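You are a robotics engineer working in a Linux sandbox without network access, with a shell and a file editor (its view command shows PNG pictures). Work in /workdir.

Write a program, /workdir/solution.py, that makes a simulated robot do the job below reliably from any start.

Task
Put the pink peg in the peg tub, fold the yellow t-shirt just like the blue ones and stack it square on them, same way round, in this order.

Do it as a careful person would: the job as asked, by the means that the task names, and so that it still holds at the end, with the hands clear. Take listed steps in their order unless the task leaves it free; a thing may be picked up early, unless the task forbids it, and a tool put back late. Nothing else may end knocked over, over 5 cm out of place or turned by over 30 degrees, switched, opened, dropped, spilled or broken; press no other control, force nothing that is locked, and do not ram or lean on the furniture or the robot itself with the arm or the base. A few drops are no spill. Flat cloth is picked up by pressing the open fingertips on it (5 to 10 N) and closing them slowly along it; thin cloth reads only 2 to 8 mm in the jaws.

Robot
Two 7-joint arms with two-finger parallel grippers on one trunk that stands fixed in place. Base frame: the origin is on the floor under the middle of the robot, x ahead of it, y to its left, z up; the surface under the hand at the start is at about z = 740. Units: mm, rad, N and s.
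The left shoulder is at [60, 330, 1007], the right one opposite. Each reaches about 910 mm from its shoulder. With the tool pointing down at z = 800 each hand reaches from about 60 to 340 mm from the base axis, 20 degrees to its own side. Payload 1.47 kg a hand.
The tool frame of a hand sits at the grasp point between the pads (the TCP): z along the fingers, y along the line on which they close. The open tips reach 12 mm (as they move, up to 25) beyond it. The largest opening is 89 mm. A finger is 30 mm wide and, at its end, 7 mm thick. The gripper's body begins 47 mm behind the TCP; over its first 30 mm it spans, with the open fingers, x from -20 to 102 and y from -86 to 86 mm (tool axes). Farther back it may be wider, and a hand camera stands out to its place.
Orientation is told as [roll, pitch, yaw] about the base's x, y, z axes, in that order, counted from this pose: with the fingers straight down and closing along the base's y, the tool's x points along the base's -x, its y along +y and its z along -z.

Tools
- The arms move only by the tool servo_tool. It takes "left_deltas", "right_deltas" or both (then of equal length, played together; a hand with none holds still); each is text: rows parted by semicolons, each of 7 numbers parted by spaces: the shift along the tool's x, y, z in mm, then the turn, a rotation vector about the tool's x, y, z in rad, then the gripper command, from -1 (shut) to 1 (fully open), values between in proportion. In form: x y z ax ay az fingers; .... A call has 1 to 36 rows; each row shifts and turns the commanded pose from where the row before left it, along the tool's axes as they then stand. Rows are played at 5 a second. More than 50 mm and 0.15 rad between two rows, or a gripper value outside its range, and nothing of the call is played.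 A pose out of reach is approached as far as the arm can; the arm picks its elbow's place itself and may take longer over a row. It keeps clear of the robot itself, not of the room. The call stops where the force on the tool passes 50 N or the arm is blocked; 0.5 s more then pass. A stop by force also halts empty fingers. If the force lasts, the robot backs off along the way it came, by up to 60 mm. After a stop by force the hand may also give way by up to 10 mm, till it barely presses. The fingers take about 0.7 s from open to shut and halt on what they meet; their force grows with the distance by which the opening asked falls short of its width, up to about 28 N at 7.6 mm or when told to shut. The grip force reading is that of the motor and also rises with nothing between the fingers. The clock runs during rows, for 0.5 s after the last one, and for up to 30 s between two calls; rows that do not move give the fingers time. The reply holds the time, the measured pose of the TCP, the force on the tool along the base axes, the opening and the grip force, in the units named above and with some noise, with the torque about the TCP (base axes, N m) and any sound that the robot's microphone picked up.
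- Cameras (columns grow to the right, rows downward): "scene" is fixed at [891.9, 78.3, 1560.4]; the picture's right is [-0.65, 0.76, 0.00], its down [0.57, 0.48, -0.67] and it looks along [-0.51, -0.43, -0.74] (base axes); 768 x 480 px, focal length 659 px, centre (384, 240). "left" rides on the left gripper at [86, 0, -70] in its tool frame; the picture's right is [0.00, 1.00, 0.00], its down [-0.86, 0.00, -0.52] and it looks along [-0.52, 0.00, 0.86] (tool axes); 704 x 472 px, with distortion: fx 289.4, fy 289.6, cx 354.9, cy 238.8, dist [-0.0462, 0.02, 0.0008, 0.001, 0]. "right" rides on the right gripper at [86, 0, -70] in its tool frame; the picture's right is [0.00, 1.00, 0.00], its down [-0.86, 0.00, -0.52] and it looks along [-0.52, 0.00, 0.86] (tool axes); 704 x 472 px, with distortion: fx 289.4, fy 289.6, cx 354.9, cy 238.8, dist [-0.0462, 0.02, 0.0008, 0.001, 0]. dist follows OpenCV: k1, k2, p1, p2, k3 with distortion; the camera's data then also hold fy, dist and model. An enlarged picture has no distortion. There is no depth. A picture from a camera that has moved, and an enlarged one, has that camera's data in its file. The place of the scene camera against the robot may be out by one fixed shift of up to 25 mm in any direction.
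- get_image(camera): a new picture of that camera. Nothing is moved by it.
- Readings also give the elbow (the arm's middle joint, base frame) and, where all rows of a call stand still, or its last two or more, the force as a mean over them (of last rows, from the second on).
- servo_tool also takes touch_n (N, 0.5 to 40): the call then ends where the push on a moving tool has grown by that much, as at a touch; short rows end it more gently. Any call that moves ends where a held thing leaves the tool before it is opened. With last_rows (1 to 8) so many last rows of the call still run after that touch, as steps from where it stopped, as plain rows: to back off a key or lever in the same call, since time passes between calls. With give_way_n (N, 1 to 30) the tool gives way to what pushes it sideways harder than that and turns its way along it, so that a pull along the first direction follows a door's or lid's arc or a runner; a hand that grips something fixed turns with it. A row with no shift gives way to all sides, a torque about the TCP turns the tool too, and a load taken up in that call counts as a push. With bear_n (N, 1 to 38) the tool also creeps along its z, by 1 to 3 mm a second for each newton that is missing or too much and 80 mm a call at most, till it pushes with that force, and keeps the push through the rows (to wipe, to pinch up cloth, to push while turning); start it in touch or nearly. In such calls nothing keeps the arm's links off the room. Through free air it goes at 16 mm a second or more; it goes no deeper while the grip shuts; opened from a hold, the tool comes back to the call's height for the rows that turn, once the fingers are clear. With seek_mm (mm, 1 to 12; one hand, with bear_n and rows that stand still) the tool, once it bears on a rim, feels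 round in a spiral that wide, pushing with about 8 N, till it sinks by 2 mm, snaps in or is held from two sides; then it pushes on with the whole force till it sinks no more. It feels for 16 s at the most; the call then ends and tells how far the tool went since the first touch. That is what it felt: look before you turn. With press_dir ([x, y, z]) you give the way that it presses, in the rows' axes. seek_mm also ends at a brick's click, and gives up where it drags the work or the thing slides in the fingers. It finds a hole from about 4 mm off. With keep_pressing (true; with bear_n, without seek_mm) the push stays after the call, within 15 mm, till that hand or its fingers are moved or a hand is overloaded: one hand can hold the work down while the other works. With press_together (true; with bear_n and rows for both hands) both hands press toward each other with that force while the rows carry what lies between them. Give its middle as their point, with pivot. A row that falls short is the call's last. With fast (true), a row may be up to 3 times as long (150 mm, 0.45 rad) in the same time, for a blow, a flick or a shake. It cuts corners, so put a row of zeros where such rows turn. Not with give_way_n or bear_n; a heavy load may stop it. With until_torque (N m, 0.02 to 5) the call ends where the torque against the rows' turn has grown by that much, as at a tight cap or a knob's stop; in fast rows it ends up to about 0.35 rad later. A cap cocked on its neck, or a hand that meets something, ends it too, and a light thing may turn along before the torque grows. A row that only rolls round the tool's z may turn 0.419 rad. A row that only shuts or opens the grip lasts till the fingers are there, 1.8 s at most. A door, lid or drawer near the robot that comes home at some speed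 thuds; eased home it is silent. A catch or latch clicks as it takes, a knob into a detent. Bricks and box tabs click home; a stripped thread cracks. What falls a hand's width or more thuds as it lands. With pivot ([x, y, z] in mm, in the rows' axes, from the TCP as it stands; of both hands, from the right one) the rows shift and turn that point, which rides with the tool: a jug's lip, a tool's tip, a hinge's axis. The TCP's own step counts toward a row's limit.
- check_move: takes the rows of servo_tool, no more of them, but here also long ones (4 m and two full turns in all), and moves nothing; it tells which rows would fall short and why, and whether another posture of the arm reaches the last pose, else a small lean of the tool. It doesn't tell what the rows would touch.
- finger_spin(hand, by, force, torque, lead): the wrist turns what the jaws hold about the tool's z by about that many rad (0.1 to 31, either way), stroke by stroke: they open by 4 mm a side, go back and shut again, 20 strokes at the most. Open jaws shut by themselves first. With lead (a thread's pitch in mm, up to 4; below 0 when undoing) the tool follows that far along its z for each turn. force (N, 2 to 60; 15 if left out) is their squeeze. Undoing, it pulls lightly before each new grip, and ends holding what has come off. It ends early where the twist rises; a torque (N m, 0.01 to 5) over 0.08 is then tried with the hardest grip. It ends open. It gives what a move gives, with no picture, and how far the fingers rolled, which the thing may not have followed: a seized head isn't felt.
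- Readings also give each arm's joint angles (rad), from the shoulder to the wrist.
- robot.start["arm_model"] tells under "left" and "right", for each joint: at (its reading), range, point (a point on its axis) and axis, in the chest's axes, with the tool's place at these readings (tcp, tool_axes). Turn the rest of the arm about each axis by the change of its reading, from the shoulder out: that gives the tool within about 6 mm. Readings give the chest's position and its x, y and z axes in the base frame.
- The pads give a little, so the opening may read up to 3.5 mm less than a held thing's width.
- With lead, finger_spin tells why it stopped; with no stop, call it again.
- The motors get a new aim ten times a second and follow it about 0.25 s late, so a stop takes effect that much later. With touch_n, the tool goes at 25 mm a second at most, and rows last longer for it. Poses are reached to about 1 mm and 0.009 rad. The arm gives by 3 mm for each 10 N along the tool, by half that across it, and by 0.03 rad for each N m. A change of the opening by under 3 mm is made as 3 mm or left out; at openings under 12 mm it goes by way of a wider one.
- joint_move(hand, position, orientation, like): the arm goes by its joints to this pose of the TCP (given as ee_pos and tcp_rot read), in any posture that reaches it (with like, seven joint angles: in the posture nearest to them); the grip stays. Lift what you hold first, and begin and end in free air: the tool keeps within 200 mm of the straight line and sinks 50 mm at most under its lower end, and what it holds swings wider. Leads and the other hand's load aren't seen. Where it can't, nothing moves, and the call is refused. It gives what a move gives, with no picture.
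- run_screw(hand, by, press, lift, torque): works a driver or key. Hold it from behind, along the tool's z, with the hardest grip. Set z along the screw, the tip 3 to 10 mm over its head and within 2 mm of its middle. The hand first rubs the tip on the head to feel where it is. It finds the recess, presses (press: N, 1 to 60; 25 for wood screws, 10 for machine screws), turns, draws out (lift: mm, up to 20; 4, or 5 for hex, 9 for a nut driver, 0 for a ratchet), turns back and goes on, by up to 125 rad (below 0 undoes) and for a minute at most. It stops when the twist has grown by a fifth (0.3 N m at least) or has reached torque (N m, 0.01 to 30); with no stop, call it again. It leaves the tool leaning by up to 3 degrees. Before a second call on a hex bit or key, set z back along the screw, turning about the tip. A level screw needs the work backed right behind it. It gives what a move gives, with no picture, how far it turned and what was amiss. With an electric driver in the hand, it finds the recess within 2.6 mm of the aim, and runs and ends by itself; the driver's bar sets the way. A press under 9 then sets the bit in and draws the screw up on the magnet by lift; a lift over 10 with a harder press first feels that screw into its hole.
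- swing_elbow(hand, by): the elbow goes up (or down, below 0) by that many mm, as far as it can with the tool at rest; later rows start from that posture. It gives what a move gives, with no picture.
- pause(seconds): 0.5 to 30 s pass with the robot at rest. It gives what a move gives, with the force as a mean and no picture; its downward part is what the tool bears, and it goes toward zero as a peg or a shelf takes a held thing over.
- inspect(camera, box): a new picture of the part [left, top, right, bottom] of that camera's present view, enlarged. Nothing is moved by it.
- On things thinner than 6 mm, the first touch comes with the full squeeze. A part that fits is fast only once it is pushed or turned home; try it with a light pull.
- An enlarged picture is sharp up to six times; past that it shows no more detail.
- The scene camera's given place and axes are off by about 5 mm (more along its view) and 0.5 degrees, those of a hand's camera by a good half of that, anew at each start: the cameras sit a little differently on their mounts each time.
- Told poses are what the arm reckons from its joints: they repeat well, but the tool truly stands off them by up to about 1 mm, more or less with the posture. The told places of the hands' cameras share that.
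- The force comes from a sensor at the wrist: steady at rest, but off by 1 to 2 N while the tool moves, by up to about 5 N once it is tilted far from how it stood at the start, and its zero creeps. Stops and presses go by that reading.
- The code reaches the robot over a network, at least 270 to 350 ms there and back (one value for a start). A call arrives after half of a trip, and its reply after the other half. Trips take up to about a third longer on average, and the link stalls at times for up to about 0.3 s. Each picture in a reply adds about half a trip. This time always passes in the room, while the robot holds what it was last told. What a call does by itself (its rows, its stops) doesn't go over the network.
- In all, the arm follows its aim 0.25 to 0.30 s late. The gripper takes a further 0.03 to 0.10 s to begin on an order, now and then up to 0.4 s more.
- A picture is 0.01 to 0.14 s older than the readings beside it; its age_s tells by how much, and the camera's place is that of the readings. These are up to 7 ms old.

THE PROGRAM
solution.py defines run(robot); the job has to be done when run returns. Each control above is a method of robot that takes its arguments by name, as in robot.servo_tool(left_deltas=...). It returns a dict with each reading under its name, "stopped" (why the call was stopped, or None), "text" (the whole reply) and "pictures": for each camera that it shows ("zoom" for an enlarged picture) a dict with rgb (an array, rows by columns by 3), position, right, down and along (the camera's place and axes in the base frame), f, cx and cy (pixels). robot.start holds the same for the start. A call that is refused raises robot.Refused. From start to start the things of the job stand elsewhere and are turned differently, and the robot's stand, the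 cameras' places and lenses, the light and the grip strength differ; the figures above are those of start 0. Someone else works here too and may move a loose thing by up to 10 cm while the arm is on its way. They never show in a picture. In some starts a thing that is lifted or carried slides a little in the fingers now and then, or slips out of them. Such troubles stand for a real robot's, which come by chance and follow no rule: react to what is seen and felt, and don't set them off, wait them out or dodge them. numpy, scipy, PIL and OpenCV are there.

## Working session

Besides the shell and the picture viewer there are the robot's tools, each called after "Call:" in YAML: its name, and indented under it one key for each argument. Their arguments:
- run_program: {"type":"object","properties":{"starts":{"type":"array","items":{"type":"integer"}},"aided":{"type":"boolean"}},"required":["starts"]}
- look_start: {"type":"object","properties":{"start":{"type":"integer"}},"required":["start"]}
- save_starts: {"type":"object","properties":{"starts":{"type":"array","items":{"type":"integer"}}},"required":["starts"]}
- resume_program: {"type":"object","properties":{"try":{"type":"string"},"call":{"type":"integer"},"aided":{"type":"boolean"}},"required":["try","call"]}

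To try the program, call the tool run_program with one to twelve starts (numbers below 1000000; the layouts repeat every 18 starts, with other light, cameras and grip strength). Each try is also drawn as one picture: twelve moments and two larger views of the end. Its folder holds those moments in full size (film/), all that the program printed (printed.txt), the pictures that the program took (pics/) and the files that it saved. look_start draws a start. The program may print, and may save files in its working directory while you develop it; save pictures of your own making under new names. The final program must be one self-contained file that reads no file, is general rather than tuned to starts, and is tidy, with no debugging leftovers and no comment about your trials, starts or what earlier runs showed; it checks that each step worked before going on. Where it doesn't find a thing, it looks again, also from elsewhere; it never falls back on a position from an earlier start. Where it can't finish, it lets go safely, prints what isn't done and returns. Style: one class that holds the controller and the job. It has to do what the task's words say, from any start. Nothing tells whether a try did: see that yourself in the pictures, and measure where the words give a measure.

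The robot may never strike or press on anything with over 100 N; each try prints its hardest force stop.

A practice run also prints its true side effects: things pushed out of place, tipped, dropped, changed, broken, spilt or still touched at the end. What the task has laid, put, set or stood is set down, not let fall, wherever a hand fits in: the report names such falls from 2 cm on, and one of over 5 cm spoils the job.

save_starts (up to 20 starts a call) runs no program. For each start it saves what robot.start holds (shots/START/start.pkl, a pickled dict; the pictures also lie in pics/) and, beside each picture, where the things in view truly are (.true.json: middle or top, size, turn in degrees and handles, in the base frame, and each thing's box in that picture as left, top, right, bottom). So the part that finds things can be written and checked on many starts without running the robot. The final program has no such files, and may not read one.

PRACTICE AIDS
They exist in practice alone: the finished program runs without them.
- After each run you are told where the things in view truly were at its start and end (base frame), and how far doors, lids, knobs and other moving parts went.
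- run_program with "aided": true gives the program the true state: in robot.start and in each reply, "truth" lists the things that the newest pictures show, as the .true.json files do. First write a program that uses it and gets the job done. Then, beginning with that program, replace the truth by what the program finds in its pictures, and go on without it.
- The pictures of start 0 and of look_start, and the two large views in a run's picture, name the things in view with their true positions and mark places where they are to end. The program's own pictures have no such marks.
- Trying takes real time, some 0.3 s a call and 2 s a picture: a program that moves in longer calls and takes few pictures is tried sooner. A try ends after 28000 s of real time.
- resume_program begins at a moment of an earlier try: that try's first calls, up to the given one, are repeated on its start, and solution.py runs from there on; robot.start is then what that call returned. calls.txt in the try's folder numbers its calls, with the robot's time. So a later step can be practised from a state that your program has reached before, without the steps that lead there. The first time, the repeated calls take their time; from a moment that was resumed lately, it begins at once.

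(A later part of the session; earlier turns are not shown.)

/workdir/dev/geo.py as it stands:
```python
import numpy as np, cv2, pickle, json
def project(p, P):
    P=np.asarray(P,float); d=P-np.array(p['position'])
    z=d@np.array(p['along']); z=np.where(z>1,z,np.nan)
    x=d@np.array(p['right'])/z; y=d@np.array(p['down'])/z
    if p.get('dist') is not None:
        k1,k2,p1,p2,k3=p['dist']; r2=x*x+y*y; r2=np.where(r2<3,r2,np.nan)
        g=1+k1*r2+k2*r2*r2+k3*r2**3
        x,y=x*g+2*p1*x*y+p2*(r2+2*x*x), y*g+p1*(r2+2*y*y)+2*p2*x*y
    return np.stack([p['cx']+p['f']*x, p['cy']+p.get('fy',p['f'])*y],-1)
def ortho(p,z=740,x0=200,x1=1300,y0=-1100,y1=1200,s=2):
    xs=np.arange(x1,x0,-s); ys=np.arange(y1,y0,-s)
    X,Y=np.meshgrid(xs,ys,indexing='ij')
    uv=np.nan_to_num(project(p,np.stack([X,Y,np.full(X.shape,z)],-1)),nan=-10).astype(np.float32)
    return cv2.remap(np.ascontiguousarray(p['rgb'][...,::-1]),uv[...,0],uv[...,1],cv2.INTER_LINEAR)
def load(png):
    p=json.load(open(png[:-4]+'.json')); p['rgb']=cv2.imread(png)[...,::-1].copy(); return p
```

```bash
cd /workdir; cat > dev/lib.py <<'E'
import time, os, re, json, numpy as np, cv2
from scipy.spatial.transform import Rotation as Rot
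from geo import *
R0=np.diag([-1.,1,-1]); PI=np.pi
HANDS=('left','right')
SH={'left':np.array([60,330,1007.]),'right':np.array([60,-330,1007.])}
def rot(q):
    return Rot.from_rotvec([q[5],-q[4],0]).as_matrix()@Rot.from_rotvec([0,0,q[3]]).as_matrix()@R0
def unit(v): v=np.asarray(v,float); return v/(np.linalg.norm(v)+1e-9)
def azim(h,p): return np.arctan2(p[1]-SH[h][1],p[0]-SH[h][0])
def stretch(h,q):
    z=rot(q)[:,2]; v=np.array(q[:3])-247*z-SH[h]; a=v@z; b=np.linalg.norm(v-a*z)
    return np.hypot(a,b-76)
def P(h,x,y,z,yaw=PI,lean=None):
    """pose; leans away from the shoulder as little as the reach asks"""
    if lean is not None: return np.array([x,y,z,yaw,*lean],float)
    d=unit([x-SH[h][0],y-SH[h][1]])
    for t in np.arange(0,1.5,0.02):
        q=np.array([x,y,z,yaw,*(d*t)])
        if stretch(h,q)<630: break
    return q
class Ctl:
    def __init__(s,robot):
        s.robot=robot; s.r=robot.start; s.t0=time.time()
        s.start=int(re.search(r'start(\d+)',os.getcwd()).group(1))
        s.grip={h:(89 if s.r[h+'_grip_width']>80 else 0 if s.r[h+'_finger_force']>5 else s.r[h+'_grip_width']) for h in HANDS}
        s.n=0; s.truth=s.r.get('truth')
    def call(s,name,**k):
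        r=getattr(s.robot,name)(**k); s.n+=1
        if 'left_ee_pos' in r: s.r=r
        if r.get('truth'): s.truth=r['truth']
        if 'left_ee_pos' in r:
            odd=[l for l in r['text'].split('\n') if not re.match(r'(time|left_|right_|chest|left joints|right joints)',l)]
            print('#%d %s real %.0f t %.1f'%(s.n,name,time.time()-s.t0,r['time']),r['stopped'] or '',*[(r[h+'_ee_pos'],r[h+'_contact_force'],r[h+'_grip_width']) for h in HANDS],odd or '',flush=True)
        return r
    def shirt(s): return [t for t in s.truth if t['name'].startswith('yellow')][0]
    def pose(s,h):
        R=Rot.from_euler('xyz',s.r[h+'_tcp_rot']).as_matrix()@R0; z=R[:,2]; p=s.r[h+'_ee_pos']
        l=unit(z[:2])*np.arccos(np.clip(-z[2],-1,1))
        Y=Rot.from_rotvec([l[1],-l[0],0]).as_matrix().T@R@R0; yaw=np.arctan2(Y[1,0],Y[0,0])
        j7=s.r[h+'_joint angles'][6]; ref=azim(h,p)+PI+(j7 if h=='left' else -j7)
        yaw+=2*PI*np.round((ref-yaw)/2/PI)
        return np.array([*p,yaw,*l])
    def move(s,*steps,**opt):
        """steps: dicts with left/right pose, gl/gr opening, step (mm a row), n (rows)"""
        hs=[h for h in HANDS if any(h in k or 'g'+h[0] in k for k in steps)]
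        cur={h:s.pose(h) for h in hs}; rows={h:[] for h in hs}; fast=opt.get('fast')
        for k in steps:
            tg={h:np.array(k.get(h,cur[h]),float) for h in hs}; g={h:k.get('g'+h[0],s.grip[h]) for h in hs}
            n=k.get('n',1)
            for h in hs:
                d=tg[h]-cur[h]
                n=max(n,int(np.ceil(np.linalg.norm(d[:3])/k.get('step',49))),int(np.ceil(np.hypot(abs(d[3])+0.3*np.linalg.norm(d[4:]),np.linalg.norm(d[4:]))/(0.42 if fast else 0.14))))
            for h in hs:
                a=cur[h]
                for i in range(1,n+1):
                    b=cur[h]+(tg[h]-cur[h])*i/n; Ra=rot(a); w=s.grip[h]+(g[h]-s.grip[h])*i/n if k.get('ramp') else g[h]
                    rows[h].append(' '.join('%.4f'%v for v in [*(Ra.T@(b-a)[:3]),*Rot.from_matrix(Ra.T@rot(b)).as_rotvec(),np.clip(2*w/89-1,-1,1)])); a=b
                cur[h]=tg[h]; s.grip[h]=g[h]
        N=len(rows[hs[0]])
        for i in range(0,N,36):
            r=s.call('servo_tool',**{h+'_deltas':'; '.join(rows[h][i:i+36]) for h in hs},**opt)
            if r['stopped']: break
        return r
    def pic(s,cam,name=None):
        r=s.call('get_image',camera=cam); p=r['pictures'][cam]
        if s.truth and any(t['name'].startswith('yellow') for t in s.truth):
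            t=s.shirt(); print('  pic',cam,name,t['own_corners'],t['neck'],t['lies_open'],t['top_z'],flush=True)
        if name: cv2.imwrite(name+'.png',p['rgb'][...,::-1])
        return p
    def zoom(s,cam,box): return s.call('inspect',camera=cam,box=box)['pictures']['zoom']
    def viewpose(s,h,x,y):
        return P(h,x-60,y,1230,PI,(0.8,0))
    def park(s,h): return P(h,380,480 if h=='left' else -480,1050,PI)
E
cat > solution.py <<'E'
import sys; sys.path.insert(0,'/workdir/dev')
from lib import *
def run(robot):
    c=Ctl(robot); t=c.shirt(); cen=np.array(t['centre']); oc=np.array(t['own_corners'])
    L,R='left','right'
    if c.start==0:
        c.move({L:P(L,450,200,790)})
        for w in (89,60,40,20,0):
            c.move({L:P(L,450,200,772),'gl':w,'n':3})
            c.move({L:P(L,450,200,740),'step':3},touch_n=4)
            c.call('pause',seconds=0.5)
        c.move({L:P(L,450,200,950)})
    g={L:oc[3][:2]+22*unit((cen-oc[3])[:2]),R:oc[2][:2]+22*unit((cen-oc[2])[:2])}
    c.move({L:P(L,*(g[L]+[0,40]),950),R:P(R,*(g[R]-[0,40]),950),'gl':40,'gr':40})
    for h in HANDS:
        sg=1 if h==L else -1
        c.move({h:P(h,*g[h],850)},{h:P(h,*g[h],778)})
        c.move({h:P(h,*g[h],750),'step':4},touch_n=5)
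        c.move({'g'+h[0]:0,'n':4,'ramp':1},bear_n=7)
        c.move({h:P(h,*(g[h]+[0,sg*40]),850)})
        c.pic(h)
    yc=max(100,cen[1]) if c.start else 0
    for w in (380,440,480,520,560,600):
        r=c.move({L:P(L,520,yc+w/2,1230,PI,(0.7,0)),R:P(R,520,yc-w/2,1230,PI,(0.7,0))})
        if r['stopped'] or abs(r['left_contact_force'][1]-r['right_contact_force'][1])>5: break
    c.pic('scene'); c.pic('left')
    w-=20
    c.move({L:P(L,740,yc+w/2,1200,PI,(0.7,0)),R:P(R,740,yc-w/2,1200,PI,(0.7,0))},
           {L:P(L,420,yc+w/2,800,PI,(0,0)),R:P(R,420,yc-w/2,800,PI,(0,0)),'step':35},
           {L:P(L,400,yc+w/2,770,PI,(0,0)),R:P(R,400,yc-w/2,770,PI,(0,0))},{'gl':50,'gr':50},
           {L:P(L,400,yc+w/2,900,PI,(0,0)),R:P(R,400,yc-w/2,900,PI,(0,0))})
    c.move({L:c.viewpose(L,620,yc),R:c.park(R),'gl':89})
    c.pic(L); c.zoom(L,[180,30,530,300]); c.pic('scene')
E
```

```text
(no output)
```

Call:
run_program:
  starts: [0,1,3,12]
  aided: true

```text
start 0: the program ran to its end; ended at 68 s after 36 calls; force stops 0; side effects: none; picture: runs/003_start0/film.png
truly, at the start (base frame, mm): pink peg middle [682.0, -441.0, 748.0], turned 118.0 degrees; tee peg tub top [665.0, -595.0, 744.0], turned -90.0 degrees; yellow t-shirt middle [528.0, -135.0, 774.0], its own corners (two of the hem, then the upper outer ends) [[465.0, -108.0, 742.0], [516.0, -130.0, 741.0], [518.0, -232.0, 741.0], [505.0, -36.0, 745.0]], the middle of its top edge [610.0, -175.0, 742.0], 21% lying open; folded blue t-shirt middle [484.0, -549.0, 771.0], turned -88.0 degrees; folded blue t-shirt middle [482.0, -545.0, 750.0], turned -91.0 degrees; peg tub middle [665.0, -595.0, 757.0], turned -90.0 degrees
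truly, at the end (base frame, mm): pink peg middle [682.0, -441.0, 748.0], turned 118.0 degrees; tee peg tub top [665.0, -595.0, 744.0], turned -90.0 degrees; yellow t-shirt middle [473.0, 53.0, 751.0], its own corners (two of the hem, then the upper outer ends) [[397.0, -45.0, 742.0], [442.0, -128.0, 748.0], [673.0, -10.0, 742.0], [422.0, 193.0, 745.0]], the middle of its top edge [561.0, 130.0, 747.0], 61% lying open; folded blue t-shirt middle [484.0, -549.0, 771.0], turned -88.0 degrees; folded blue t-shirt middle [482.0, -545.0, 750.0], turned -91.0 degrees; peg tub middle [665.0, -595.0, 757.0], turned -90.0 degrees
on the tool changed by as much as was asked; the commanded pose now lies on the row's line, as far along as the tool got"]
#21 servo_tool real 93 t 43.4  ([511.2, -59.8, 770.7], [-1.2, -0.9, 7.7], 5.3) ([519.4, -249.8, 950.3], [0.2, -0.4, -0.1], 40.3) 
#22 servo_tool real 112 t 44.8  ([509.3, -14.9, 845.8], [-0.1, -0.8, 0.0], 4.9) ([519.6, -249.5, 950.2], [0.2, -0.4, -0.2], 40.3) 
  pic left None [[462.0, -108.0, 742.0], [511.0, -125.0, 741.0], [540.0, -221.0, 741.0], [504.0, 0.0, 775.0]] [607.0, -110.0, 742.0] 0.24 843.0
#24 servo_tool real 132 t 47.1  ([509.2, -15.1, 845.7], [-0.3, -0.3, -0.1], 5.3) ([520.2, -210.8, 778.2], [0.3, -0.1, 0.4], 40.3) 
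#25 servo_tool real 147 t 48.8 stopped in row 4 (right hand): the force on the tool changed by as much as was asked; the commanded pose now lies on the row's line, as far along as the tool got ([509.2, -15.1, 845.7], [-0.2, -0.2, 0.0], 5.3) ([521.1, -210.3, 771.9], [0.1, -0.5, 2.5], 40.3) ["stopped in row 4 (right hand): the force on the tool changed by as much as was asked; the commanded pose now lies on the row's line, as far along as the tool got"]
#26 servo_tool real 171 t 51.2  ([509.1, -15.1, 845.7], [-0.3, -0.2, -0.2], 5.3) ([521.7, -209.6, 770.5], [0.0, 0.9, 6.5], 3.4) 
#27 servo_tool real 183 t 52.6  ([509.1, -15.2, 845.7], [-0.2, -0.3, -0.2], 5.3) ([518.3, -250.4, 846.5], [0.1, -0.1, -0.3], 3.4) 
  pic right None [[446.0, -150.0, 742.0], [488.0, -195.0, 741.0], [543.0, -233.0, 741.0], [503.0, -2.0, 774.0]] [608.0, -111.0, 742.0] 0.27 843.0
#29 servo_tool real 213 t 55.8  ([516.6, 178.7, 1231.1], [0.9, -19.2, 0.2], 5.7) ([518.2, -175.4, 1231.9], [0.0, 18.4, -0.6], 4.2) 
  pic scene None [[476.0, -56.0, 1106.0], [554.0, -208.0, 1106.0], [587.0, -25.0, 959.0], [549.0, 189.0, 1169.0]] [603.0, 138.0, 1090.0] 0.26 1243.0
  pic left None [[478.0, -56.0, 1106.0], [556.0, -208.0, 1106.0], [591.0, -25.0, 959.0], [548.0, 190.0, 1169.0]] [603.0, 140.0, 1090.0] 0.26 1243.0
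#32 servo_tool real 277 t 63.1  ([403.5, 192.4, 900.0], [-0.6, -0.1, 0.0], 50.2) ([401.2, -193.9, 899.4], [0.1, 0.0, -0.3], 50.2) 
#33 servo_tool real 280 t 66.6  ([561.0, -0.3, 1228.3], [0.1, -0.4, 0.2], 88.9) ([380.3, -479.5, 1048.8], [0.3, -0.4, -0.3], 50.2) 
  pic left None [[397.0, -45.0, 742.0], [442.0, -128.0, 748.0], [673.0, -10.0, 742.0], [422.0, 193.0, 745.0]] [561.0, 130.0, 747.0] 0.61 782.0
  pic scene None [[397.0, -45.0, 742.0], [442.0, -128.0, 748.0], [673.0, -10.0, 742.0], [422.0, 193.0, 745.0]] [561.0, 130.0, 747.0] 0.61 782.0

start 1: the program ran to its end; ended at 38 s after 19 calls; force stops 0; side effects: none; picture: runs/003_start1/film.png
truly, at the start (base frame, mm): pink peg middle [572.0, -147.0, 748.0], turned -72.0 degrees; tee peg tub top [665.0, -395.0, 744.0], turned -90.0 degrees; yellow t-shirt middle [597.0, 47.0, 774.0], its own corners (two of the hem, then the upper outer ends) [[531.0, 65.0, 742.0], [584.0, 50.0, 741.0], [600.0, -51.0, 741.0], [561.0, 142.0, 745.0]], the middle of its top edge [684.0, 18.0, 742.0], 21% lying open; folded blue t-shirt middle [483.0, -333.0, 771.0], turned -89.0 degrees; folded blue t-shirt middle [481.0, -330.0, 750.0], turned -91.0 degrees
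truly, at the end (base frame, mm): pink peg middle [572.0, -147.0, 748.0], turned -72.0 degrees; tee peg tub top [665.0, -395.0, 744.0], turned -90.0 degrees; yellow t-shirt middle [459.0, 115.0, 748.0], its own corners (two of the hem, then the upper outer ends) [[355.0, 33.0, 742.0], [457.0, -108.0, 742.0], [663.0, 65.0, 742.0], [423.0, 256.0, 745.0]], the middle of its top edge [564.0, 232.0, 744.0], 68% lying open; folded blue t-shirt middle [483.0, -333.0, 771.0], turned -89.0 degrees; folded blue t-shirt middle [481.0, -330.0, 750.0], turned -91.0 degrees; peg tub middle [665.0, -395.0, 757.0], turned -90.0 degrees
d in row 5 (left hand): the force on the tool changed by as much as was asked; the commanded pose now lies on the row's line, as far along as the tool got"]
#4 servo_tool real 51 t 12.1  ([570.2, 119.7, 770.7], [-0.4, -1.4, 6.5], 4.8) ([599.3, -68.9, 949.3], [0.0, 0.0, 0.0], 40.5) 
#5 servo_tool real 66 t 13.5  ([567.2, 163.0, 846.0], [-0.2, -0.5, 0.0], 4.8) ([599.3, -68.6, 949.2], [0.1, 0.1, 0.0], 40.5) 
  pic left None [[529.0, 66.0, 742.0], [580.0, 53.0, 741.0], [617.0, -39.0, 741.0], [568.0, 171.0, 768.0]] [676.0, 82.0, 742.0] 0.24 846.0
#7 servo_tool real 84 t 16.1  ([567.1, 162.7, 845.8], [-0.4, -0.3, -0.1], 4.8) ([599.8, -30.0, 778.1], [-0.2, 0.1, 0.1], 40.5) 
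#8 servo_tool real 98 t 17.9 stopped in row 5 (right hand): the force on the tool changed by as much as was asked; the commanded pose now lies on the row's line, as far along as the tool got ([567.1, 162.7, 845.8], [-0.4, -0.4, -0.1], 4.8) ([600.3, -28.6, 771.8], [-0.2, 0.1, 2.1], 40.5) ["stopped in row 5 (right hand): the force on the tool changed by as much as was asked; the commanded pose now lies on the row's line, as far along as the tool got"]
#9 servo_tool real 123 t 20.9  ([567.0, 162.8, 845.8], [-0.4, -0.4, 0.0], 4.8) ([600.9, -26.8, 770.9], [-0.2, 1.4, 7.2], 3.5) 
#10 servo_tool real 134 t 22.3  ([567.1, 162.5, 845.8], [-0.5, -0.7, -0.2], 4.8) ([598.0, -71.1, 845.3], [-0.1, 0.3, -0.2], 3.5) 
  pic right None [[516.0, 16.0, 742.0], [571.0, -34.0, 741.0], [622.0, -49.0, 741.0], [568.0, 167.0, 767.0]] [676.0, 82.0, 742.0] 0.27 846.0
#12 servo_tool real 159 t 25.4  ([518.0, 277.6, 1230.3], [0.2, -20.5, -1.0], 5.5) ([515.5, -78.5, 1232.1], [0.3, 20.1, -0.4], 3.2) 
  pic scene None [[462.0, 41.0, 1117.0], [539.0, -111.0, 1106.0], [576.0, 85.0, 951.0], [546.0, 275.0, 1164.0]] [600.0, 247.0, 1088.0] 0.27 1244.0
  pic left None [[464.0, 41.0, 1117.0], [538.0, -111.0, 1106.0], [575.0, 85.0, 950.0], [547.0, 277.0, 1163.0]] [600.0, 248.0, 1088.0] 0.27 1244.0
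#15 servo_tool real 220 t 32.5  ([402.1, 295.3, 899.4], [0.1, -0.5, -0.1], 50.5) ([402.7, -97.5, 899.6], [-0.3, 0.0, -0.1], 50.5) 
#16 servo_tool real 224 t 36.0  ([559.7, 99.9, 1230.9], [0.4, -0.1, -0.8], 88.8) ([382.8, -478.3, 1049.9], [-0.3, 0.2, -0.1], 50.5) 
  pic left None [[355.0, 33.0, 742.0], [457.0, -108.0, 742.0], [663.0, 65.0, 742.0], [423.0, 256.0, 745.0]] [564.0, 232.0, 744.0] 0.68 771.0
  pic scene None [[355.0, 33.0, 742.0], [457.0, -108.0, 742.0], [663.0, 65.0, 742.0], [423.0, 256.0, 745.0]] [564.0, 232.0, 744.0] 0.68 771.0

start 3: the program ran to its end; ended at 46 s after 19 calls; force stops 0; side effects: none; picture: runs/003_start3/film.png
truly, at the start (base frame, mm): pink peg middle [618.0, -19.0, 748.0], turned 106.0 degrees; tee peg tub top [665.0, -295.0, 744.0], turned -90.0 degrees; yellow t-shirt middle [563.0, 171.0, 774.0], its own corners (two of the hem, then the upper outer ends) [[501.0, 200.0, 742.0], [551.0, 176.0, 741.0], [549.0, 74.0, 741.0], [544.0, 270.0, 745.0]], the middle of its top edge [644.0, 127.0, 742.0], 21% lying open; folded blue t-shirt middle [482.0, -207.0, 771.0], turned -89.0 degrees; folded blue t-shirt middle [480.0, -204.0, 750.0], turned -92.0 degrees; peg tub middle [665.0, -295.0, 757.0], turned -90.0 degrees
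truly, at the end (base frame, mm): pink peg middle [618.0, -19.0, 748.0], turned 106.0 degrees; tee peg tub top [665.0, -295.0, 744.0], turned -90.0 degrees; yellow t-shirt middle [474.0, 247.0, 753.0], its own corners (two of the hem, then the upper outer ends) [[412.0, 157.0, 742.0], [468.0, 67.0, 743.0], [653.0, 155.0, 750.0], [398.0, 354.0, 743.0]], the middle of its top edge [569.0, 323.0, 745.0], 55% lying open; folded blue t-shirt middle [482.0, -207.0, 771.0], turned -89.0 degrees; folded blue t-shirt middle [480.0, -204.0, 750.0], turned -92.0 degrees
 in row 5 (left hand): the force on the tool changed by as much as was asked; the commanded pose now lies on the row's line, as far along as the tool got"]
#4 servo_tool real 95 t 16.5  ([549.8, 246.4, 770.8], [-0.2, -1.7, 6.8], 6.5) ([551.9, 55.9, 951.2], [-0.2, -0.1, -0.1], 39.5) 
#5 servo_tool real 106 t 17.9  ([547.4, 290.7, 845.0], [0.1, -0.4, -0.3], 6.1) ([552.0, 56.2, 951.1], [-0.4, 0.0, 0.1], 39.5) 
  pic left None [[497.0, 201.0, 742.0], [545.0, 182.0, 741.0], [574.0, 85.0, 741.0], [540.0, 307.0, 776.0]] [644.0, 193.0, 742.0] 0.24 842.0
#7 servo_tool real 122 t 20.5  ([547.7, 290.4, 845.1], [0.0, -0.3, -0.2], 6.1) ([551.8, 95.2, 777.9], [-0.2, 0.0, 0.0], 39.5) 
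#8 servo_tool real 134 t 22.2 stopped in row 4 (right hand): the force on the tool changed by as much as was asked; the commanded pose now lies on the row's line, as far along as the tool got ([547.7, 290.3, 845.1], [0.0, -0.4, -0.2], 6.1) ([552.9, 96.1, 771.5], [-0.6, -0.3, 2.0], 39.5) ["stopped in row 4 (right hand): the force on the tool changed by as much as was asked; the commanded pose now lies on the row's line, as far along as the tool got"]
#9 servo_tool real 191 t 29.8  ([547.6, 290.4, 845.2], [0.0, -0.4, -0.2], 6.1) ([553.0, 98.0, 771.1], [-0.8, 1.0, 7.0], 8.7) 
#10 servo_tool real 203 t 31.6  ([547.7, 290.4, 845.1], [0.1, -0.4, -0.3], 6.1) ([551.5, 53.6, 845.5], [-0.2, 0.2, -0.2], 2.7) 
  pic right None [[482.0, 157.0, 742.0], [526.0, 114.0, 741.0], [578.0, 75.0, 741.0], [540.0, 303.0, 774.0]] [644.0, 193.0, 742.0] 0.27 842.0
#12 servo_tool real 227 t 34.8  ([519.4, 353.4, 1230.5], [1.0, -11.4, -1.4], 6.5) ([517.5, -10.4, 1230.8], [-0.5, 11.8, -0.1], 3.0) 
  pic scene None [[491.0, 118.0, 1097.0], [537.0, 34.0, 1094.0], [573.0, 159.0, 940.0], [545.0, 366.0, 1171.0]] [603.0, 328.0, 1076.0] 0.23 1241.0
  pic left None [[492.0, 119.0, 1096.0], [538.0, 35.0, 1095.0], [585.0, 162.0, 940.0], [544.0, 365.0, 1171.0]] [602.0, 321.0, 1076.0] 0.24 1241.0
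#15 servo_tool real 270 t 42.0  ([400.0, 360.5, 899.6], [-0.4, -0.1, -0.1], 49.8) ([402.2, -18.6, 899.7], [-0.5, 0.2, 0.3], 49.8) 
#16 servo_tool real 273 t 44.9  ([559.6, 169.9, 1230.3], [0.7, 0.3, -1.0], 88.5) ([379.4, -480.1, 1050.5], [0.1, 0.2, 0.1], 50.2) 
  pic left None [[412.0, 157.0, 742.0], [468.0, 67.0, 743.0], [653.0, 155.0, 750.0], [398.0, 354.0, 743.0]] [569.0, 323.0, 745.0] 0.55 787.0
  pic scene None [[412.0, 157.0, 742.0], [468.0, 67.0, 743.0], [653.0, 155.0, 750.0], [398.0, 354.0, 743.0]] [569.0, 323.0, 745.0] 0.55 787.0

start 12: the program ran to its end; ended at 43 s after 19 calls; force stops 0; side effects: none; picture: runs/003_start12/film.png
truly, at the start (base frame, mm): pink peg middle [665.0, -254.0, 748.0], turned 80.0 degrees; tee peg tub top [665.0, -395.0, 744.0], turned -90.0 degrees; yellow t-shirt middle [575.0, 43.0, 774.0], its own corners (two of the hem, then the upper outer ends) [[511.0, 17.0, 742.0], [563.0, 38.0, 741.0], [637.0, -33.0, 741.0], [489.0, 96.0, 745.0]], the middle of its top edge [661.0, 73.0, 742.0], 21% lying open; folded blue t-shirt middle [483.0, -333.0, 771.0], turned -89.0 degrees; folded blue t-shirt middle [481.0, -330.0, 750.0], turned -91.0 degrees
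truly, at the end (base frame, mm): pink peg middle [665.0, -254.0, 748.0], turned 80.0 degrees; tee peg tub top [665.0, -395.0, 744.0], turned -90.0 degrees; yellow t-shirt middle [454.0, 84.0, 750.0], its own corners (two of the hem, then the upper outer ends) [[372.0, 11.0, 742.0], [446.0, -111.0, 742.0], [624.0, 44.0, 741.0], [368.0, 236.0, 743.0]], the middle of its top edge [571.0, 191.0, 766.0], 61% lying open; folded blue t-shirt middle [483.0, -333.0, 771.0], turned -89.0 degrees; folded blue t-shirt middle [481.0, -330.0, 750.0], turned -91.0 degrees; peg tub middle [665.0, -395.0, 757.0], turned -90.0 degrees
 ["stopped in row 4 (left hand): the force on the tool changed by as much as was asked; the commanded pose now lies on the row's line, as far along as the tool got"]
#4 servo_tool real 58 t 12.8  ([509.5, 83.3, 769.5], [0.2, -0.7, 6.7], 6.9) ([623.1, -55.5, 949.3], [0.3, 0.3, 0.1], 40.5) 
#5 servo_tool real 70 t 14.3  ([506.4, 125.7, 846.7], [0.1, 0.0, -0.2], 6.9) ([623.1, -55.3, 949.4], [0.2, 0.1, 0.3], 40.5) 
  pic left None [[510.0, 16.0, 742.0], [562.0, 38.0, 741.0], [638.0, -29.0, 741.0], [487.0, 137.0, 809.0]] [638.0, 99.0, 742.0] 0.24 842.0
#7 servo_tool real 90 t 16.8  ([506.3, 125.7, 846.6], [0.1, -0.1, -0.3], 6.9) ([623.5, -16.7, 778.2], [-0.1, 0.7, 0.6], 40.5) 
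#8 servo_tool real 105 t 18.8 stopped in row 5 (right hand): the force on the tool changed by as much as was asked; the commanded pose now lies on the row's line, as far along as the tool got ([506.3, 125.8, 846.6], [0.2, 0.0, -0.2], 6.9) ([624.4, -15.7, 771.2], [-0.1, -0.3, 2.8], 40.5) ["stopped in row 5 (right hand): the force on the tool changed by as much as was asked; the commanded pose now lies on the row's line, as far along as the tool got"]
#9 servo_tool real 174 t 26.3  ([506.2, 125.7, 846.6], [-0.1, -0.1, -0.4], 6.9) ([624.5, -15.2, 771.0], [-0.5, 0.1, 7.6], 6.0) 
#10 servo_tool real 187 t 27.8  ([506.3, 125.5, 846.5], [0.0, -0.1, -0.3], 6.9) ([621.9, -56.8, 845.7], [0.4, 0.2, 0.0], 4.8) 
  pic right None [[516.0, -31.0, 742.0], [597.0, -71.0, 744.0], [639.0, -34.0, 741.0], [487.0, 136.0, 809.0]] [639.0, 99.0, 742.0] 0.26 841.0
#12 servo_tool real 215 t 31.1  ([518.3, 275.1, 1230.4], [-1.5, -23.8, -0.9], 8.1) ([517.8, -72.5, 1230.2], [2.3, 23.3, 0.2], 4.8) 
  pic scene None [[465.0, 41.0, 1116.0], [537.0, -91.0, 1116.0], [569.0, 70.0, 965.0], [528.0, 281.0, 1188.0]] [583.0, 252.0, 1084.0] 0.26 1243.0
  pic left None [[468.0, 41.0, 1115.0], [538.0, -87.0, 1115.0], [558.0, 71.0, 965.0], [528.0, 281.0, 1188.0]] [581.0, 254.0, 1085.0] 0.25 1243.0
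#15 servo_tool real 264 t 38.6  ([403.5, 295.4, 900.3], [0.0, -0.1, 0.2], 49.5) ([403.8, -101.7, 900.6], [0.2, 0.2, -0.1], 49.5) 
#16 servo_tool real 267 t 41.4  ([561.3, 99.6, 1228.5], [-0.2, -0.4, -0.2], 88.5) ([380.5, -479.4, 1052.6], [0.1, 0.3, 0.0], 49.5) 
  pic left None [[372.0, 11.0, 742.0], [446.0, -111.0, 742.0], [624.0, 44.0, 741.0], [368.0, 236.0, 743.0]] [571.0, 191.0, 766.0] 0.61 782.0
  pic scene None [[372.0, 11.0, 742.0], [446.0, -111.0, 742.0], [624.0, 44.0, 741.0], [368.0, 236.0, 743.0]] [571.0, 191.0, 766.0] 0.61 782.0
```

```bash
cd /workdir; ls runs; for d in runs/00[3-9]*; do echo $d; stat -c '%y' $d/solution.py $d/printed.txt; cat $d/printed.txt | cut -c1-330; done
```

```text
002_start0
003_start0
003_start1
003_start12
003_start3
runs/003_start0
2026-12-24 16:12:54.113069497 +0000
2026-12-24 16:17:37.824621012 +0000
#1 servo_tool real 4 t 5.4  ([450.2, 200.8, 790.5], [0.1, -0.5, 0.0], 88.9) ([367.6, -527.4, 1035.7], [0.2, 0.1, -0.1], 88.9) 
#2 servo_tool real 5 t 6.8  ([449.7, 199.5, 771.8], [0.0, 0.0, 0.2], 88.9) ([367.6, -527.5, 1035.7], [0.2, 0.0, 0.1], 88.9) 
#3 servo_tool real 7 t 9.5 stopped in row 9 (left hand): the force on the tool changed by as much as was asked; the commanded pose now lies on the row's line, as far along as the tool got ([449.9, 199.0, 752.4], [0.0, 0.7, 1.3], 88.9) ([367.6, -527.4, 1035.8], [0.2, 0.1, 0.1], 88.9) ["stopped in row 9 (left hand): the force on t
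#4 pause real 8 t 10.8  ([449.9, 198.9, 752.4], [0.4, 0.5, 1.2], 88.9) ([367.6, -527.4, 1035.8], [0.2, -0.1, 0.1], 88.9) 
#5 servo_tool real 9 t 12.2  ([449.9, 200.4, 771.3], [0.3, -0.1, -0.1], 60.0) ([367.6, -527.4, 1035.7], [0.1, 0.0, 0.1], 88.9) 
#6 servo_tool real 11 t 14.2 stopped in row 6 (left hand): the force on the tool changed by as much as was asked; the commanded pose now lies on the row's line, as far along as the tool got ([450.5, 200.4, 761.0], [0.0, -0.2, 0.9], 60.0) ([367.6, -527.4, 1035.8], [0.1, 0.0, 0.1], 88.9) ["stopped in row 6 (left hand): the force o
#7 pause real 12 t 15.5  ([450.5, 200.4, 761.1], [0.1, -0.1, 0.8], 60.0) ([367.6, -527.4, 1035.8], [0.2, 0.2, 0.0], 88.9) 
#8 servo_tool real 14 t 17.0  ([449.3, 200.0, 771.7], [0.0, -0.1, 0.0], 39.9) ([367.6, -527.4, 1035.7], [0.1, 0.0, 0.1], 88.9) 
#9 servo_tool real 15 t 18.7 stopped in row 5 (left hand): the force on the tool changed by as much as was asked; the commanded pose now lies on the row's line, as far along as the tool got ([450.0, 200.0, 764.3], [-0.1, -0.3, 0.3], 39.9) ([367.6, -527.4, 1035.8], [0.1, 0.0, 0.2], 88.9) ["stopped in row 5 (left hand): the force 
#10 pause real 17 t 20.0  ([449.9, 200.0, 764.3], [-0.1, -0.1, 0.5], 39.9) ([367.6, -527.4, 1035.8], [0.1, -0.2, 0.1], 88.9) 
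#11 servo_tool real 18 t 21.5  ([449.1, 199.8, 772.1], [0.0, -0.2, -0.1], 20.1) ([367.6, -527.4, 1035.8], [0.1, 0.0, 0.1], 88.9) 
#12 servo_tool real 20 t 23.2 stopped in row 5 (left hand): the force on the tool changed by as much as was asked; the commanded pose now lies on the row's line, as far along as the tool got ([449.9, 199.3, 765.3], [-0.1, 0.0, 0.7], 20.1) ([367.6, -527.4, 1035.8], [0.4, -0.2, 0.1], 88.9) ["stopped in row 5 (left hand): the force
#13 pause real 22 t 24.5  ([449.8, 199.3, 765.3], [-0.1, 0.0, 0.3], 20.1) ([367.6, -527.4, 1035.8], [0.3, -0.1, 0.2], 88.9) 
#14 servo_tool real 23 t 26.1  ([449.7, 200.2, 772.1], [-0.1, -0.1, 0.1], 0.0) ([367.6, -527.4, 1035.8], [0.2, -0.2, 0.2], 88.9) 
#15 servo_tool real 25 t 27.9 stopped in row 5 (left hand): the force on the tool changed by as much as was asked; the commanded pose now lies on the row's line, as far along as the tool got ([450.9, 200.1, 764.3], [0.0, -0.1, 0.6], 0.0) ([367.6, -527.4, 1035.8], [0.2, 0.1, 0.0], 88.9) ["stopped in row 5 (left hand): the force o
#16 pause real 26 t 29.2  ([449.8, 201.1, 764.4], [0.1, 0.0, 0.3], 0.0) ([367.6, -527.4, 1035.8], [0.2, 0.0, 0.1], 88.9) 
#17 servo_tool real 29 t 30.9  ([450.2, 199.5, 949.4], [-0.2, 0.3, 0.1], 0.0) ([367.7, -527.4, 1035.7], [0.2, -0.1, -0.1], 88.9) 
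#18 servo_tool real 34 t 36.3  ([509.6, -17.1, 950.1], [-0.4, -0.4, 0.4], 39.9) ([519.9, -249.7, 950.4], [0.6, -0.4, -0.1], 40.3) 
#19 servo_tool real 42 t 38.2  ([510.8, -57.7, 778.1], [-0.2, 0.1, 0.7], 39.9) ([519.5, -249.7, 950.3], [0.1, -0.4, -0.2], 40.3) 
#20 servo_tool real 59 t 39.9 stopped in row 5 (left hand): the force on the tool changed by as much as was asked; the commanded pose now lies on the row's line, as far along as the tool got ([511.0, -58.1, 771.5], [-0.3, 0.5, 2.9], 39.9) ([519.5, -249.8, 950.3], [0.2, -0.4, -0.2], 40.3) ["stopped in row 5 (left hand): the force
#21 servo_tool real 93 t 43.4  ([511.2, -59.8, 770.7], [-1.2, -0.9, 7.7], 5.3) ([519.4, -249.8, 950.3], [0.2, -0.4, -0.1], 40.3) 
#22 servo_tool real 112 t 44.8  ([509.3, -14.9, 845.8], [-0.1, -0.8, 0.0], 4.9) ([519.6, -249.5, 950.2], [0.2, -0.4, -0.2], 40.3) 
  pic left None [[462.0, -108.0, 742.0], [511.0, -125.0, 741.0], [540.0, -221.0, 741.0], [504.0, 0.0, 775.0]] [607.0, -110.0, 742.0] 0.24 843.0
#24 servo_tool real 132 t 47.1  ([509.2, -15.1, 845.7], [-0.3, -0.3, -0.1], 5.3) ([520.2, -210.8, 778.2], [0.3, -0.1, 0.4], 40.3) 
#25 servo_tool real 147 t 48.8 stopped in row 4 (right hand): the force on the tool changed by as much as was asked; the commanded pose now lies on the row's line, as far along as the tool got ([509.2, -15.1, 845.7], [-0.2, -0.2, 0.0], 5.3) ([521.1, -210.3, 771.9], [0.1, -0.5, 2.5], 40.3) ["stopped in row 4 (right hand): the for
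#26 servo_tool real 171 t 51.2  ([509.1, -15.1, 845.7], [-0.3, -0.2, -0.2], 5.3) ([521.7, -209.6, 770.5], [0.0, 0.9, 6.5], 3.4) 
#27 servo_tool real 183 t 52.6  ([509.1, -15.2, 845.7], [-0.2, -0.3, -0.2], 5.3) ([518.3, -250.4, 846.5], [0.1, -0.1, -0.3], 3.4) 
  pic right None [[446.0, -150.0, 742.0], [488.0, -195.0, 741.0], [543.0, -233.0, 741.0], [503.0, -2.0, 774.0]] [608.0, -111.0, 742.0] 0.27 843.0
#29 servo_tool real 213 t 55.8  ([516.6, 178.7, 1231.1], [0.9, -19.2, 0.2], 5.7) ([518.2, -175.4, 1231.9], [0.0, 18.4, -0.6], 4.2) 
  pic scene None [[476.0, -56.0, 1106.0], [554.0, -208.0, 1106.0], [587.0, -25.0, 959.0], [549.0, 189.0, 1169.0]] [603.0, 138.0, 1090.0] 0.26 1243.0
  pic left None [[478.0, -56.0, 1106.0], [556.0, -208.0, 1106.0], [591.0, -25.0, 959.0], [548.0, 190.0, 1169.0]] [603.0, 140.0, 1090.0] 0.26 1243.0
#32 servo_tool real 277 t 63.1  ([403.5, 192.4, 900.0], [-0.6, -0.1, 0.0], 50.2) ([401.2, -193.9, 899.4], [0.1, 0.0, -0.3], 50.2) 
#33 servo_tool real 280 t 66.6  ([561.0, -0.3, 1228.3], [0.1, -0.4, 0.2], 88.9) ([380.3, -479.5, 1048.8], [0.3, -0.4, -0.3], 50.2) 
  pic left None [[397.0, -45.0, 742.0], [442.0, -128.0, 748.0], [673.0, -10.0, 742.0], [422.0, 193.0, 745.0]] [561.0, 130.0, 747.0] 0.61 782.0
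  pic scene None [[397.0, -45.0, 742.0], [442.0, -128.0, 748.0], [673.0, -10.0, 742.0], [422.0, 193.0, 745.0]] [561.0, 130.0, 747.0] 0.61 782.0
runs/003_start1
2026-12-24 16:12:53.349756902 +0000
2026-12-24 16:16:41.652618959 +0000
#1 servo_tool real 4 t 5.3  ([568.2, 161.3, 949.9], [-0.4, -0.4, 0.1], 39.5) ([599.9, -69.6, 949.5], [-0.1, -0.1, 0.1], 40.5) 
#2 servo_tool real 8 t 7.2  ([569.1, 122.0, 778.7], [-0.6, -0.5, 0.9], 39.5) ([599.3, -68.7, 949.3], [0.1, 0.2, 0.0], 40.5) 
#3 servo_tool real 21 t 8.9 stopped in row 5 (left hand): the force on the tool changed by as much as was asked; the commanded pose now lies on the row's line, as far along as the tool got ([569.7, 121.6, 771.3], [-0.4, -0.3, 2.9], 39.5) ([599.3, -68.9, 949.3], [0.0, 0.0, 0.1], 40.5) ["stopped in row 5 (left hand): the force on 
#4 servo_tool real 51 t 12.1  ([570.2, 119.7, 770.7], [-0.4, -1.4, 6.5], 4.8) ([599.3, -68.9, 949.3], [0.0, 0.0, 0.0], 40.5) 
#5 servo_tool real 66 t 13.5  ([567.2, 163.0, 846.0], [-0.2, -0.5, 0.0], 4.8) ([599.3, -68.6, 949.2], [0.1, 0.1, 0.0], 40.5) 
  pic left None [[529.0, 66.0, 742.0], [580.0, 53.0, 741.0], [617.0, -39.0, 741.0], [568.0, 171.0, 768.0]] [676.0, 82.0, 742.0] 0.24 846.0
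#7 servo_tool real 84 t 16.1  ([567.1, 162.7, 845.8], [-0.4, -0.3, -0.1], 4.8) ([599.8, -30.0, 778.1], [-0.2, 0.1, 0.1], 40.5) 
#8 servo_tool real 98 t 17.9 stopped in row 5 (right hand): the force on the tool changed by as much as was asked; the commanded pose now lies on the row's line, as far along as the tool got ([567.1, 162.7, 845.8], [-0.4, -0.4, -0.1], 4.8) ([600.3, -28.6, 771.8], [-0.2, 0.1, 2.1], 40.5) ["stopped in row 5 (right hand): the force
#9 servo_tool real 123 t 20.9  ([567.0, 162.8, 845.8], [-0.4, -0.4, 0.0], 4.8) ([600.9, -26.8, 770.9], [-0.2, 1.4, 7.2], 3.5) 
#10 servo_tool real 134 t 22.3  ([567.1, 162.5, 845.8], [-0.5, -0.7, -0.2], 4.8) ([598.0, -71.1, 845.3], [-0.1, 0.3, -0.2], 3.5) 
  pic right None [[516.0, 16.0, 742.0], [571.0, -34.0, 741.0], [622.0, -49.0, 741.0], [568.0, 167.0, 767.0]] [676.0, 82.0, 742.0] 0.27 846.0
#12 servo_tool real 159 t 25.4  ([518.0, 277.6, 1230.3], [0.2, -20.5, -1.0], 5.5) ([515.5, -78.5, 1232.1], [0.3, 20.1, -0.4], 3.2) 
  pic scene None [[462.0, 41.0, 1117.0], [539.0, -111.0, 1106.0], [576.0, 85.0, 951.0], [546.0, 275.0, 1164.0]] [600.0, 247.0, 1088.0] 0.27 1244.0
  pic left None [[464.0, 41.0, 1117.0], [538.0, -111.0, 1106.0], [575.0, 85.0, 950.0], [547.0, 277.0, 1163.0]] [600.0, 248.0, 1088.0] 0.27 1244.0
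#15 servo_tool real 220 t 32.5  ([402.1, 295.3, 899.4], [0.1, -0.5, -0.1], 50.5) ([402.7, -97.5, 899.6], [-0.3, 0.0, -0.1], 50.5) 
#16 servo_tool real 224 t 36.0  ([559.7, 99.9, 1230.9], [0.4, -0.1, -0.8], 88.8) ([382.8, -478.3, 1049.9], [-0.3, 0.2, -0.1], 50.5) 
  pic left None [[355.0, 33.0, 742.0], [457.0, -108.0, 742.0], [663.0, 65.0, 742.0], [423.0, 256.0, 745.0]] [564.0, 232.0, 744.0] 0.68 771.0
  pic scene None [[355.0, 33.0, 742.0], [457.0, -108.0, 742.0], [663.0, 65.0, 742.0], [423.0, 256.0, 745.0]] [564.0, 232.0, 744.0] 0.68 771.0
runs/003_start12
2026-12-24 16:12:55.610937868 +0000
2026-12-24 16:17:27.256620626 +0000
#1 servo_tool real 4 t 5.7  ([507.9, 124.8, 949.5], [-0.1, -0.3, 0.2], 39.6) ([623.5, -55.9, 949.6], [0.4, 0.4, 0.5], 40.5) 
#2 servo_tool real 10 t 7.7  ([508.0, 85.3, 778.0], [0.1, -0.2, 0.7], 39.6) ([623.1, -55.5, 949.2], [-0.1, 0.1, 0.3], 40.5) 
#3 servo_tool real 25 t 9.5 stopped in row 4 (left hand): the force on the tool changed by as much as was asked; the commanded pose now lies on the row's line, as far along as the tool got ([508.8, 84.5, 772.3], [-0.6, 0.6, 2.9], 39.6) ([623.1, -55.5, 949.3], [0.2, 0.1, 0.0], 40.5) ["stopped in row 4 (left hand): the force on th
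#4 servo_tool real 58 t 12.8  ([509.5, 83.3, 769.5], [0.2, -0.7, 6.7], 6.9) ([623.1, -55.5, 949.3], [0.3, 0.3, 0.1], 40.5) 
#5 servo_tool real 70 t 14.3  ([506.4, 125.7, 846.7], [0.1, 0.0, -0.2], 6.9) ([623.1, -55.3, 949.4], [0.2, 0.1, 0.3], 40.5) 
  pic left None [[510.0, 16.0, 742.0], [562.0, 38.0, 741.0], [638.0, -29.0, 741.0], [487.0, 137.0, 809.0]] [638.0, 99.0, 742.0] 0.24 842.0
#7 servo_tool real 90 t 16.8  ([506.3, 125.7, 846.6], [0.1, -0.1, -0.3], 6.9) ([623.5, -16.7, 778.2], [-0.1, 0.7, 0.6], 40.5) 
#8 servo_tool real 105 t 18.8 stopped in row 5 (right hand): the force on the tool changed by as much as was asked; the commanded pose now lies on the row's line, as far along as the tool got ([506.3, 125.8, 846.6], [0.2, 0.0, -0.2], 6.9) ([624.4, -15.7, 771.2], [-0.1, -0.3, 2.8], 40.5) ["stopped in row 5 (right hand): the force
#9 servo_tool real 174 t 26.3  ([506.2, 125.7, 846.6], [-0.1, -0.1, -0.4], 6.9) ([624.5, -15.2, 771.0], [-0.5, 0.1, 7.6], 6.0) 
#10 servo_tool real 187 t 27.8  ([506.3, 125.5, 846.5], [0.0, -0.1, -0.3], 6.9) ([621.9, -56.8, 845.7], [0.4, 0.2, 0.0], 4.8) 
  pic right None [[516.0, -31.0, 742.0], [597.0, -71.0, 744.0], [639.0, -34.0, 741.0], [487.0, 136.0, 809.0]] [639.0, 99.0, 742.0] 0.26 841.0
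#12 servo_tool real 215 t 31.1  ([518.3, 275.1, 1230.4], [-1.5, -23.8, -0.9], 8.1) ([517.8, -72.5, 1230.2], [2.3, 23.3, 0.2], 4.8) 
  pic scene None [[465.0, 41.0, 1116.0], [537.0, -91.0, 1116.0], [569.0, 70.0, 965.0], [528.0, 281.0, 1188.0]] [583.0, 252.0, 1084.0] 0.26 1243.0
  pic left None [[468.0, 41.0, 1115.0], [538.0, -87.0, 1115.0], [558.0, 71.0, 965.0], [528.0, 281.0, 1188.0]] [581.0, 254.0, 1085.0] 0.25 1243.0
#15 servo_tool real 264 t 38.6  ([403.5, 295.4, 900.3], [0.0, -0.1, 0.2], 49.5) ([403.8, -101.7, 900.6], [0.2, 0.2, -0.1], 49.5) 
#16 servo_tool real 267 t 41.4  ([561.3, 99.6, 1228.5], [-0.2, -0.4, -0.2], 88.5) ([380.5, -479.4, 1052.6], [0.1, 0.3, 0.0], 49.5) 
  pic left None [[372.0, 11.0, 742.0], [446.0, -111.0, 742.0], [624.0, 44.0, 741.0], [368.0, 236.0, 743.0]] [571.0, 191.0, 766.0] 0.61 782.0
  pic scene None [[372.0, 11.0, 742.0], [446.0, -111.0, 742.0], [624.0, 44.0, 741.0], [368.0, 236.0, 743.0]] [571.0, 191.0, 766.0] 0.61 782.0
runs/003_start3
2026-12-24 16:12:56.087882689 +0000
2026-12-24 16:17:33.316620847 +0000
#1 servo_tool real 3 t 5.3  ([548.1, 288.6, 949.7], [-0.1, -0.2, -0.2], 39.9) ([552.5, 55.8, 951.1], [-0.8, 0.1, 0.1], 39.5) 
#2 servo_tool real 9 t 7.3  ([548.7, 248.8, 778.1], [0.0, 0.1, 0.5], 39.9) ([552.0, 56.0, 951.0], [-0.2, -0.2, 0.0], 39.5) 
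#3 servo_tool real 25 t 9.1 stopped in row 5 (left hand): the force on the tool changed by as much as was asked; the commanded pose now lies on the row's line, as far along as the tool got ([549.6, 248.8, 771.1], [-0.4, 0.3, 2.5], 40.3) ([552.0, 56.0, 951.0], [-0.3, -0.2, 0.0], 39.5) ["stopped in row 5 (left hand): the force on 
#4 servo_tool real 95 t 16.5  ([549.8, 246.4, 770.8], [-0.2, -1.7, 6.8], 6.5) ([551.9, 55.9, 951.2], [-0.2, -0.1, -0.1], 39.5) 
#5 servo_tool real 106 t 17.9  ([547.4, 290.7, 845.0], [0.1, -0.4, -0.3], 6.1) ([552.0, 56.2, 951.1], [-0.4, 0.0, 0.1], 39.5) 
  pic left None [[497.0, 201.0, 742.0], [545.0, 182.0, 741.0], [574.0, 85.0, 741.0], [540.0, 307.0, 776.0]] [644.0, 193.0, 742.0] 0.24 842.0
#7 servo_tool real 122 t 20.5  ([547.7, 290.4, 845.1], [0.0, -0.3, -0.2], 6.1) ([551.8, 95.2, 777.9], [-0.2, 0.0, 0.0], 39.5) 
#8 servo_tool real 134 t 22.2 stopped in row 4 (right hand): the force on the tool changed by as much as was asked; the commanded pose now lies on the row's line, as far along as the tool got ([547.7, 290.3, 845.1], [0.0, -0.4, -0.2], 6.1) ([552.9, 96.1, 771.5], [-0.6, -0.3, 2.0], 39.5) ["stopped in row 4 (right hand): the force
#9 servo_tool real 191 t 29.8  ([547.6, 290.4, 845.2], [0.0, -0.4, -0.2], 6.1) ([553.0, 98.0, 771.1], [-0.8, 1.0, 7.0], 8.7) 
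#10 servo_tool real 203 t 31.6  ([547.7, 290.4, 845.1], [0.1, -0.4, -0.3], 6.1) ([551.5, 53.6, 845.5], [-0.2, 0.2, -0.2], 2.7) 
  pic right None [[482.0, 157.0, 742.0], [526.0, 114.0, 741.0], [578.0, 75.0, 741.0], [540.0, 303.0, 774.0]] [644.0, 193.0, 742.0] 0.27 842.0
#12 servo_tool real 227 t 34.8  ([519.4, 353.4, 1230.5], [1.0, -11.4, -1.4], 6.5) ([517.5, -10.4, 1230.8], [-0.5, 11.8, -0.1], 3.0) 
  pic scene None [[491.0, 118.0, 1097.0], [537.0, 34.0, 1094.0], [573.0, 159.0, 940.0], [545.0, 366.0, 1171.0]] [603.0, 328.0, 1076.0] 0.23 1241.0
  pic left None [[492.0, 119.0, 1096.0], [538.0, 35.0, 1095.0], [585.0, 162.0, 940.0], [544.0, 365.0, 1171.0]] [602.0, 321.0, 1076.0] 0.24 1241.0
#15 servo_tool real 270 t 42.0  ([400.0, 360.5, 899.6], [-0.4, -0.1, -0.1], 49.8) ([402.2, -18.6, 899.7], [-0.5, 0.2, 0.3], 49.8) 
#16 servo_tool real 273 t 44.9  ([559.6, 169.9, 1230.3], [0.7, 0.3, -1.0], 88.5) ([379.4, -480.1, 1050.5], [0.1, 0.2, 0.1], 50.2) 
  pic left None [[412.0, 157.0, 742.0], [468.0, 67.0, 743.0], [653.0, 155.0, 750.0], [398.0, 354.0, 743.0]] [569.0, 323.0, 745.0] 0.55 787.0
  pic scene None [[412.0, 157.0, 742.0], [468.0, 67.0, 743.0], [653.0, 155.0, 750.0], [398.0, 354.0, 743.0]] [569.0, 323.0, 745.0] 0.55 787.0
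```

```bash
cd /workdir; ls runs/003_start1/pics | grep png | tr '\n' ' '; cat > dev/mont.py <<'E'
import sys,cv2,numpy as np,glob
def mont(files,cols,w,out='/tmp/m.png',label=True):
    ims=[]
    for f in files:
        im=cv2.imread(f) if isinstance(f,str) else f
        im=cv2.resize(im,(w,int(round(w*im.shape[0]/im.shape[1]))),interpolation=cv2.INTER_AREA)
        if label and isinstance(f,str): cv2.putText(im,f.replace('runs/','').replace('pics/','').replace('.png',''),(4,14),0,.45,(255,255,255),1,cv2.LINE_AA)
        ims.append(im)
    H=max(i.shape[0] for i in ims); ims=[np.pad(i,((0,H-i.shape[0]),(0,0),(0,0))) for i in ims]
    while len(ims)%cols: ims.append(np.zeros_like(ims[0]))
    cv2.imwrite(out,np.vstack([np.hstack(ims[j:j+cols]) for j in range(0,len(ims),cols)]))
if __name__=='__main__': mont(sys.argv[3:],int(sys.argv[1]),int(sys.argv[2]))
E
python3 dev/mont.py 3 600 runs/003_start*/pics/*zoom.png $(ls runs/003_start1/pics/*scene.png | sed -n 2p) $(ls runs/003_start1/pics/*left.png | tail -1)
```

```text
000_left.png 000_right.png 000_scene.png 008_left.png 014_right.png 017_scene.png 018_left.png 022_left.png 023_zoom.png 024_scene.png 
```

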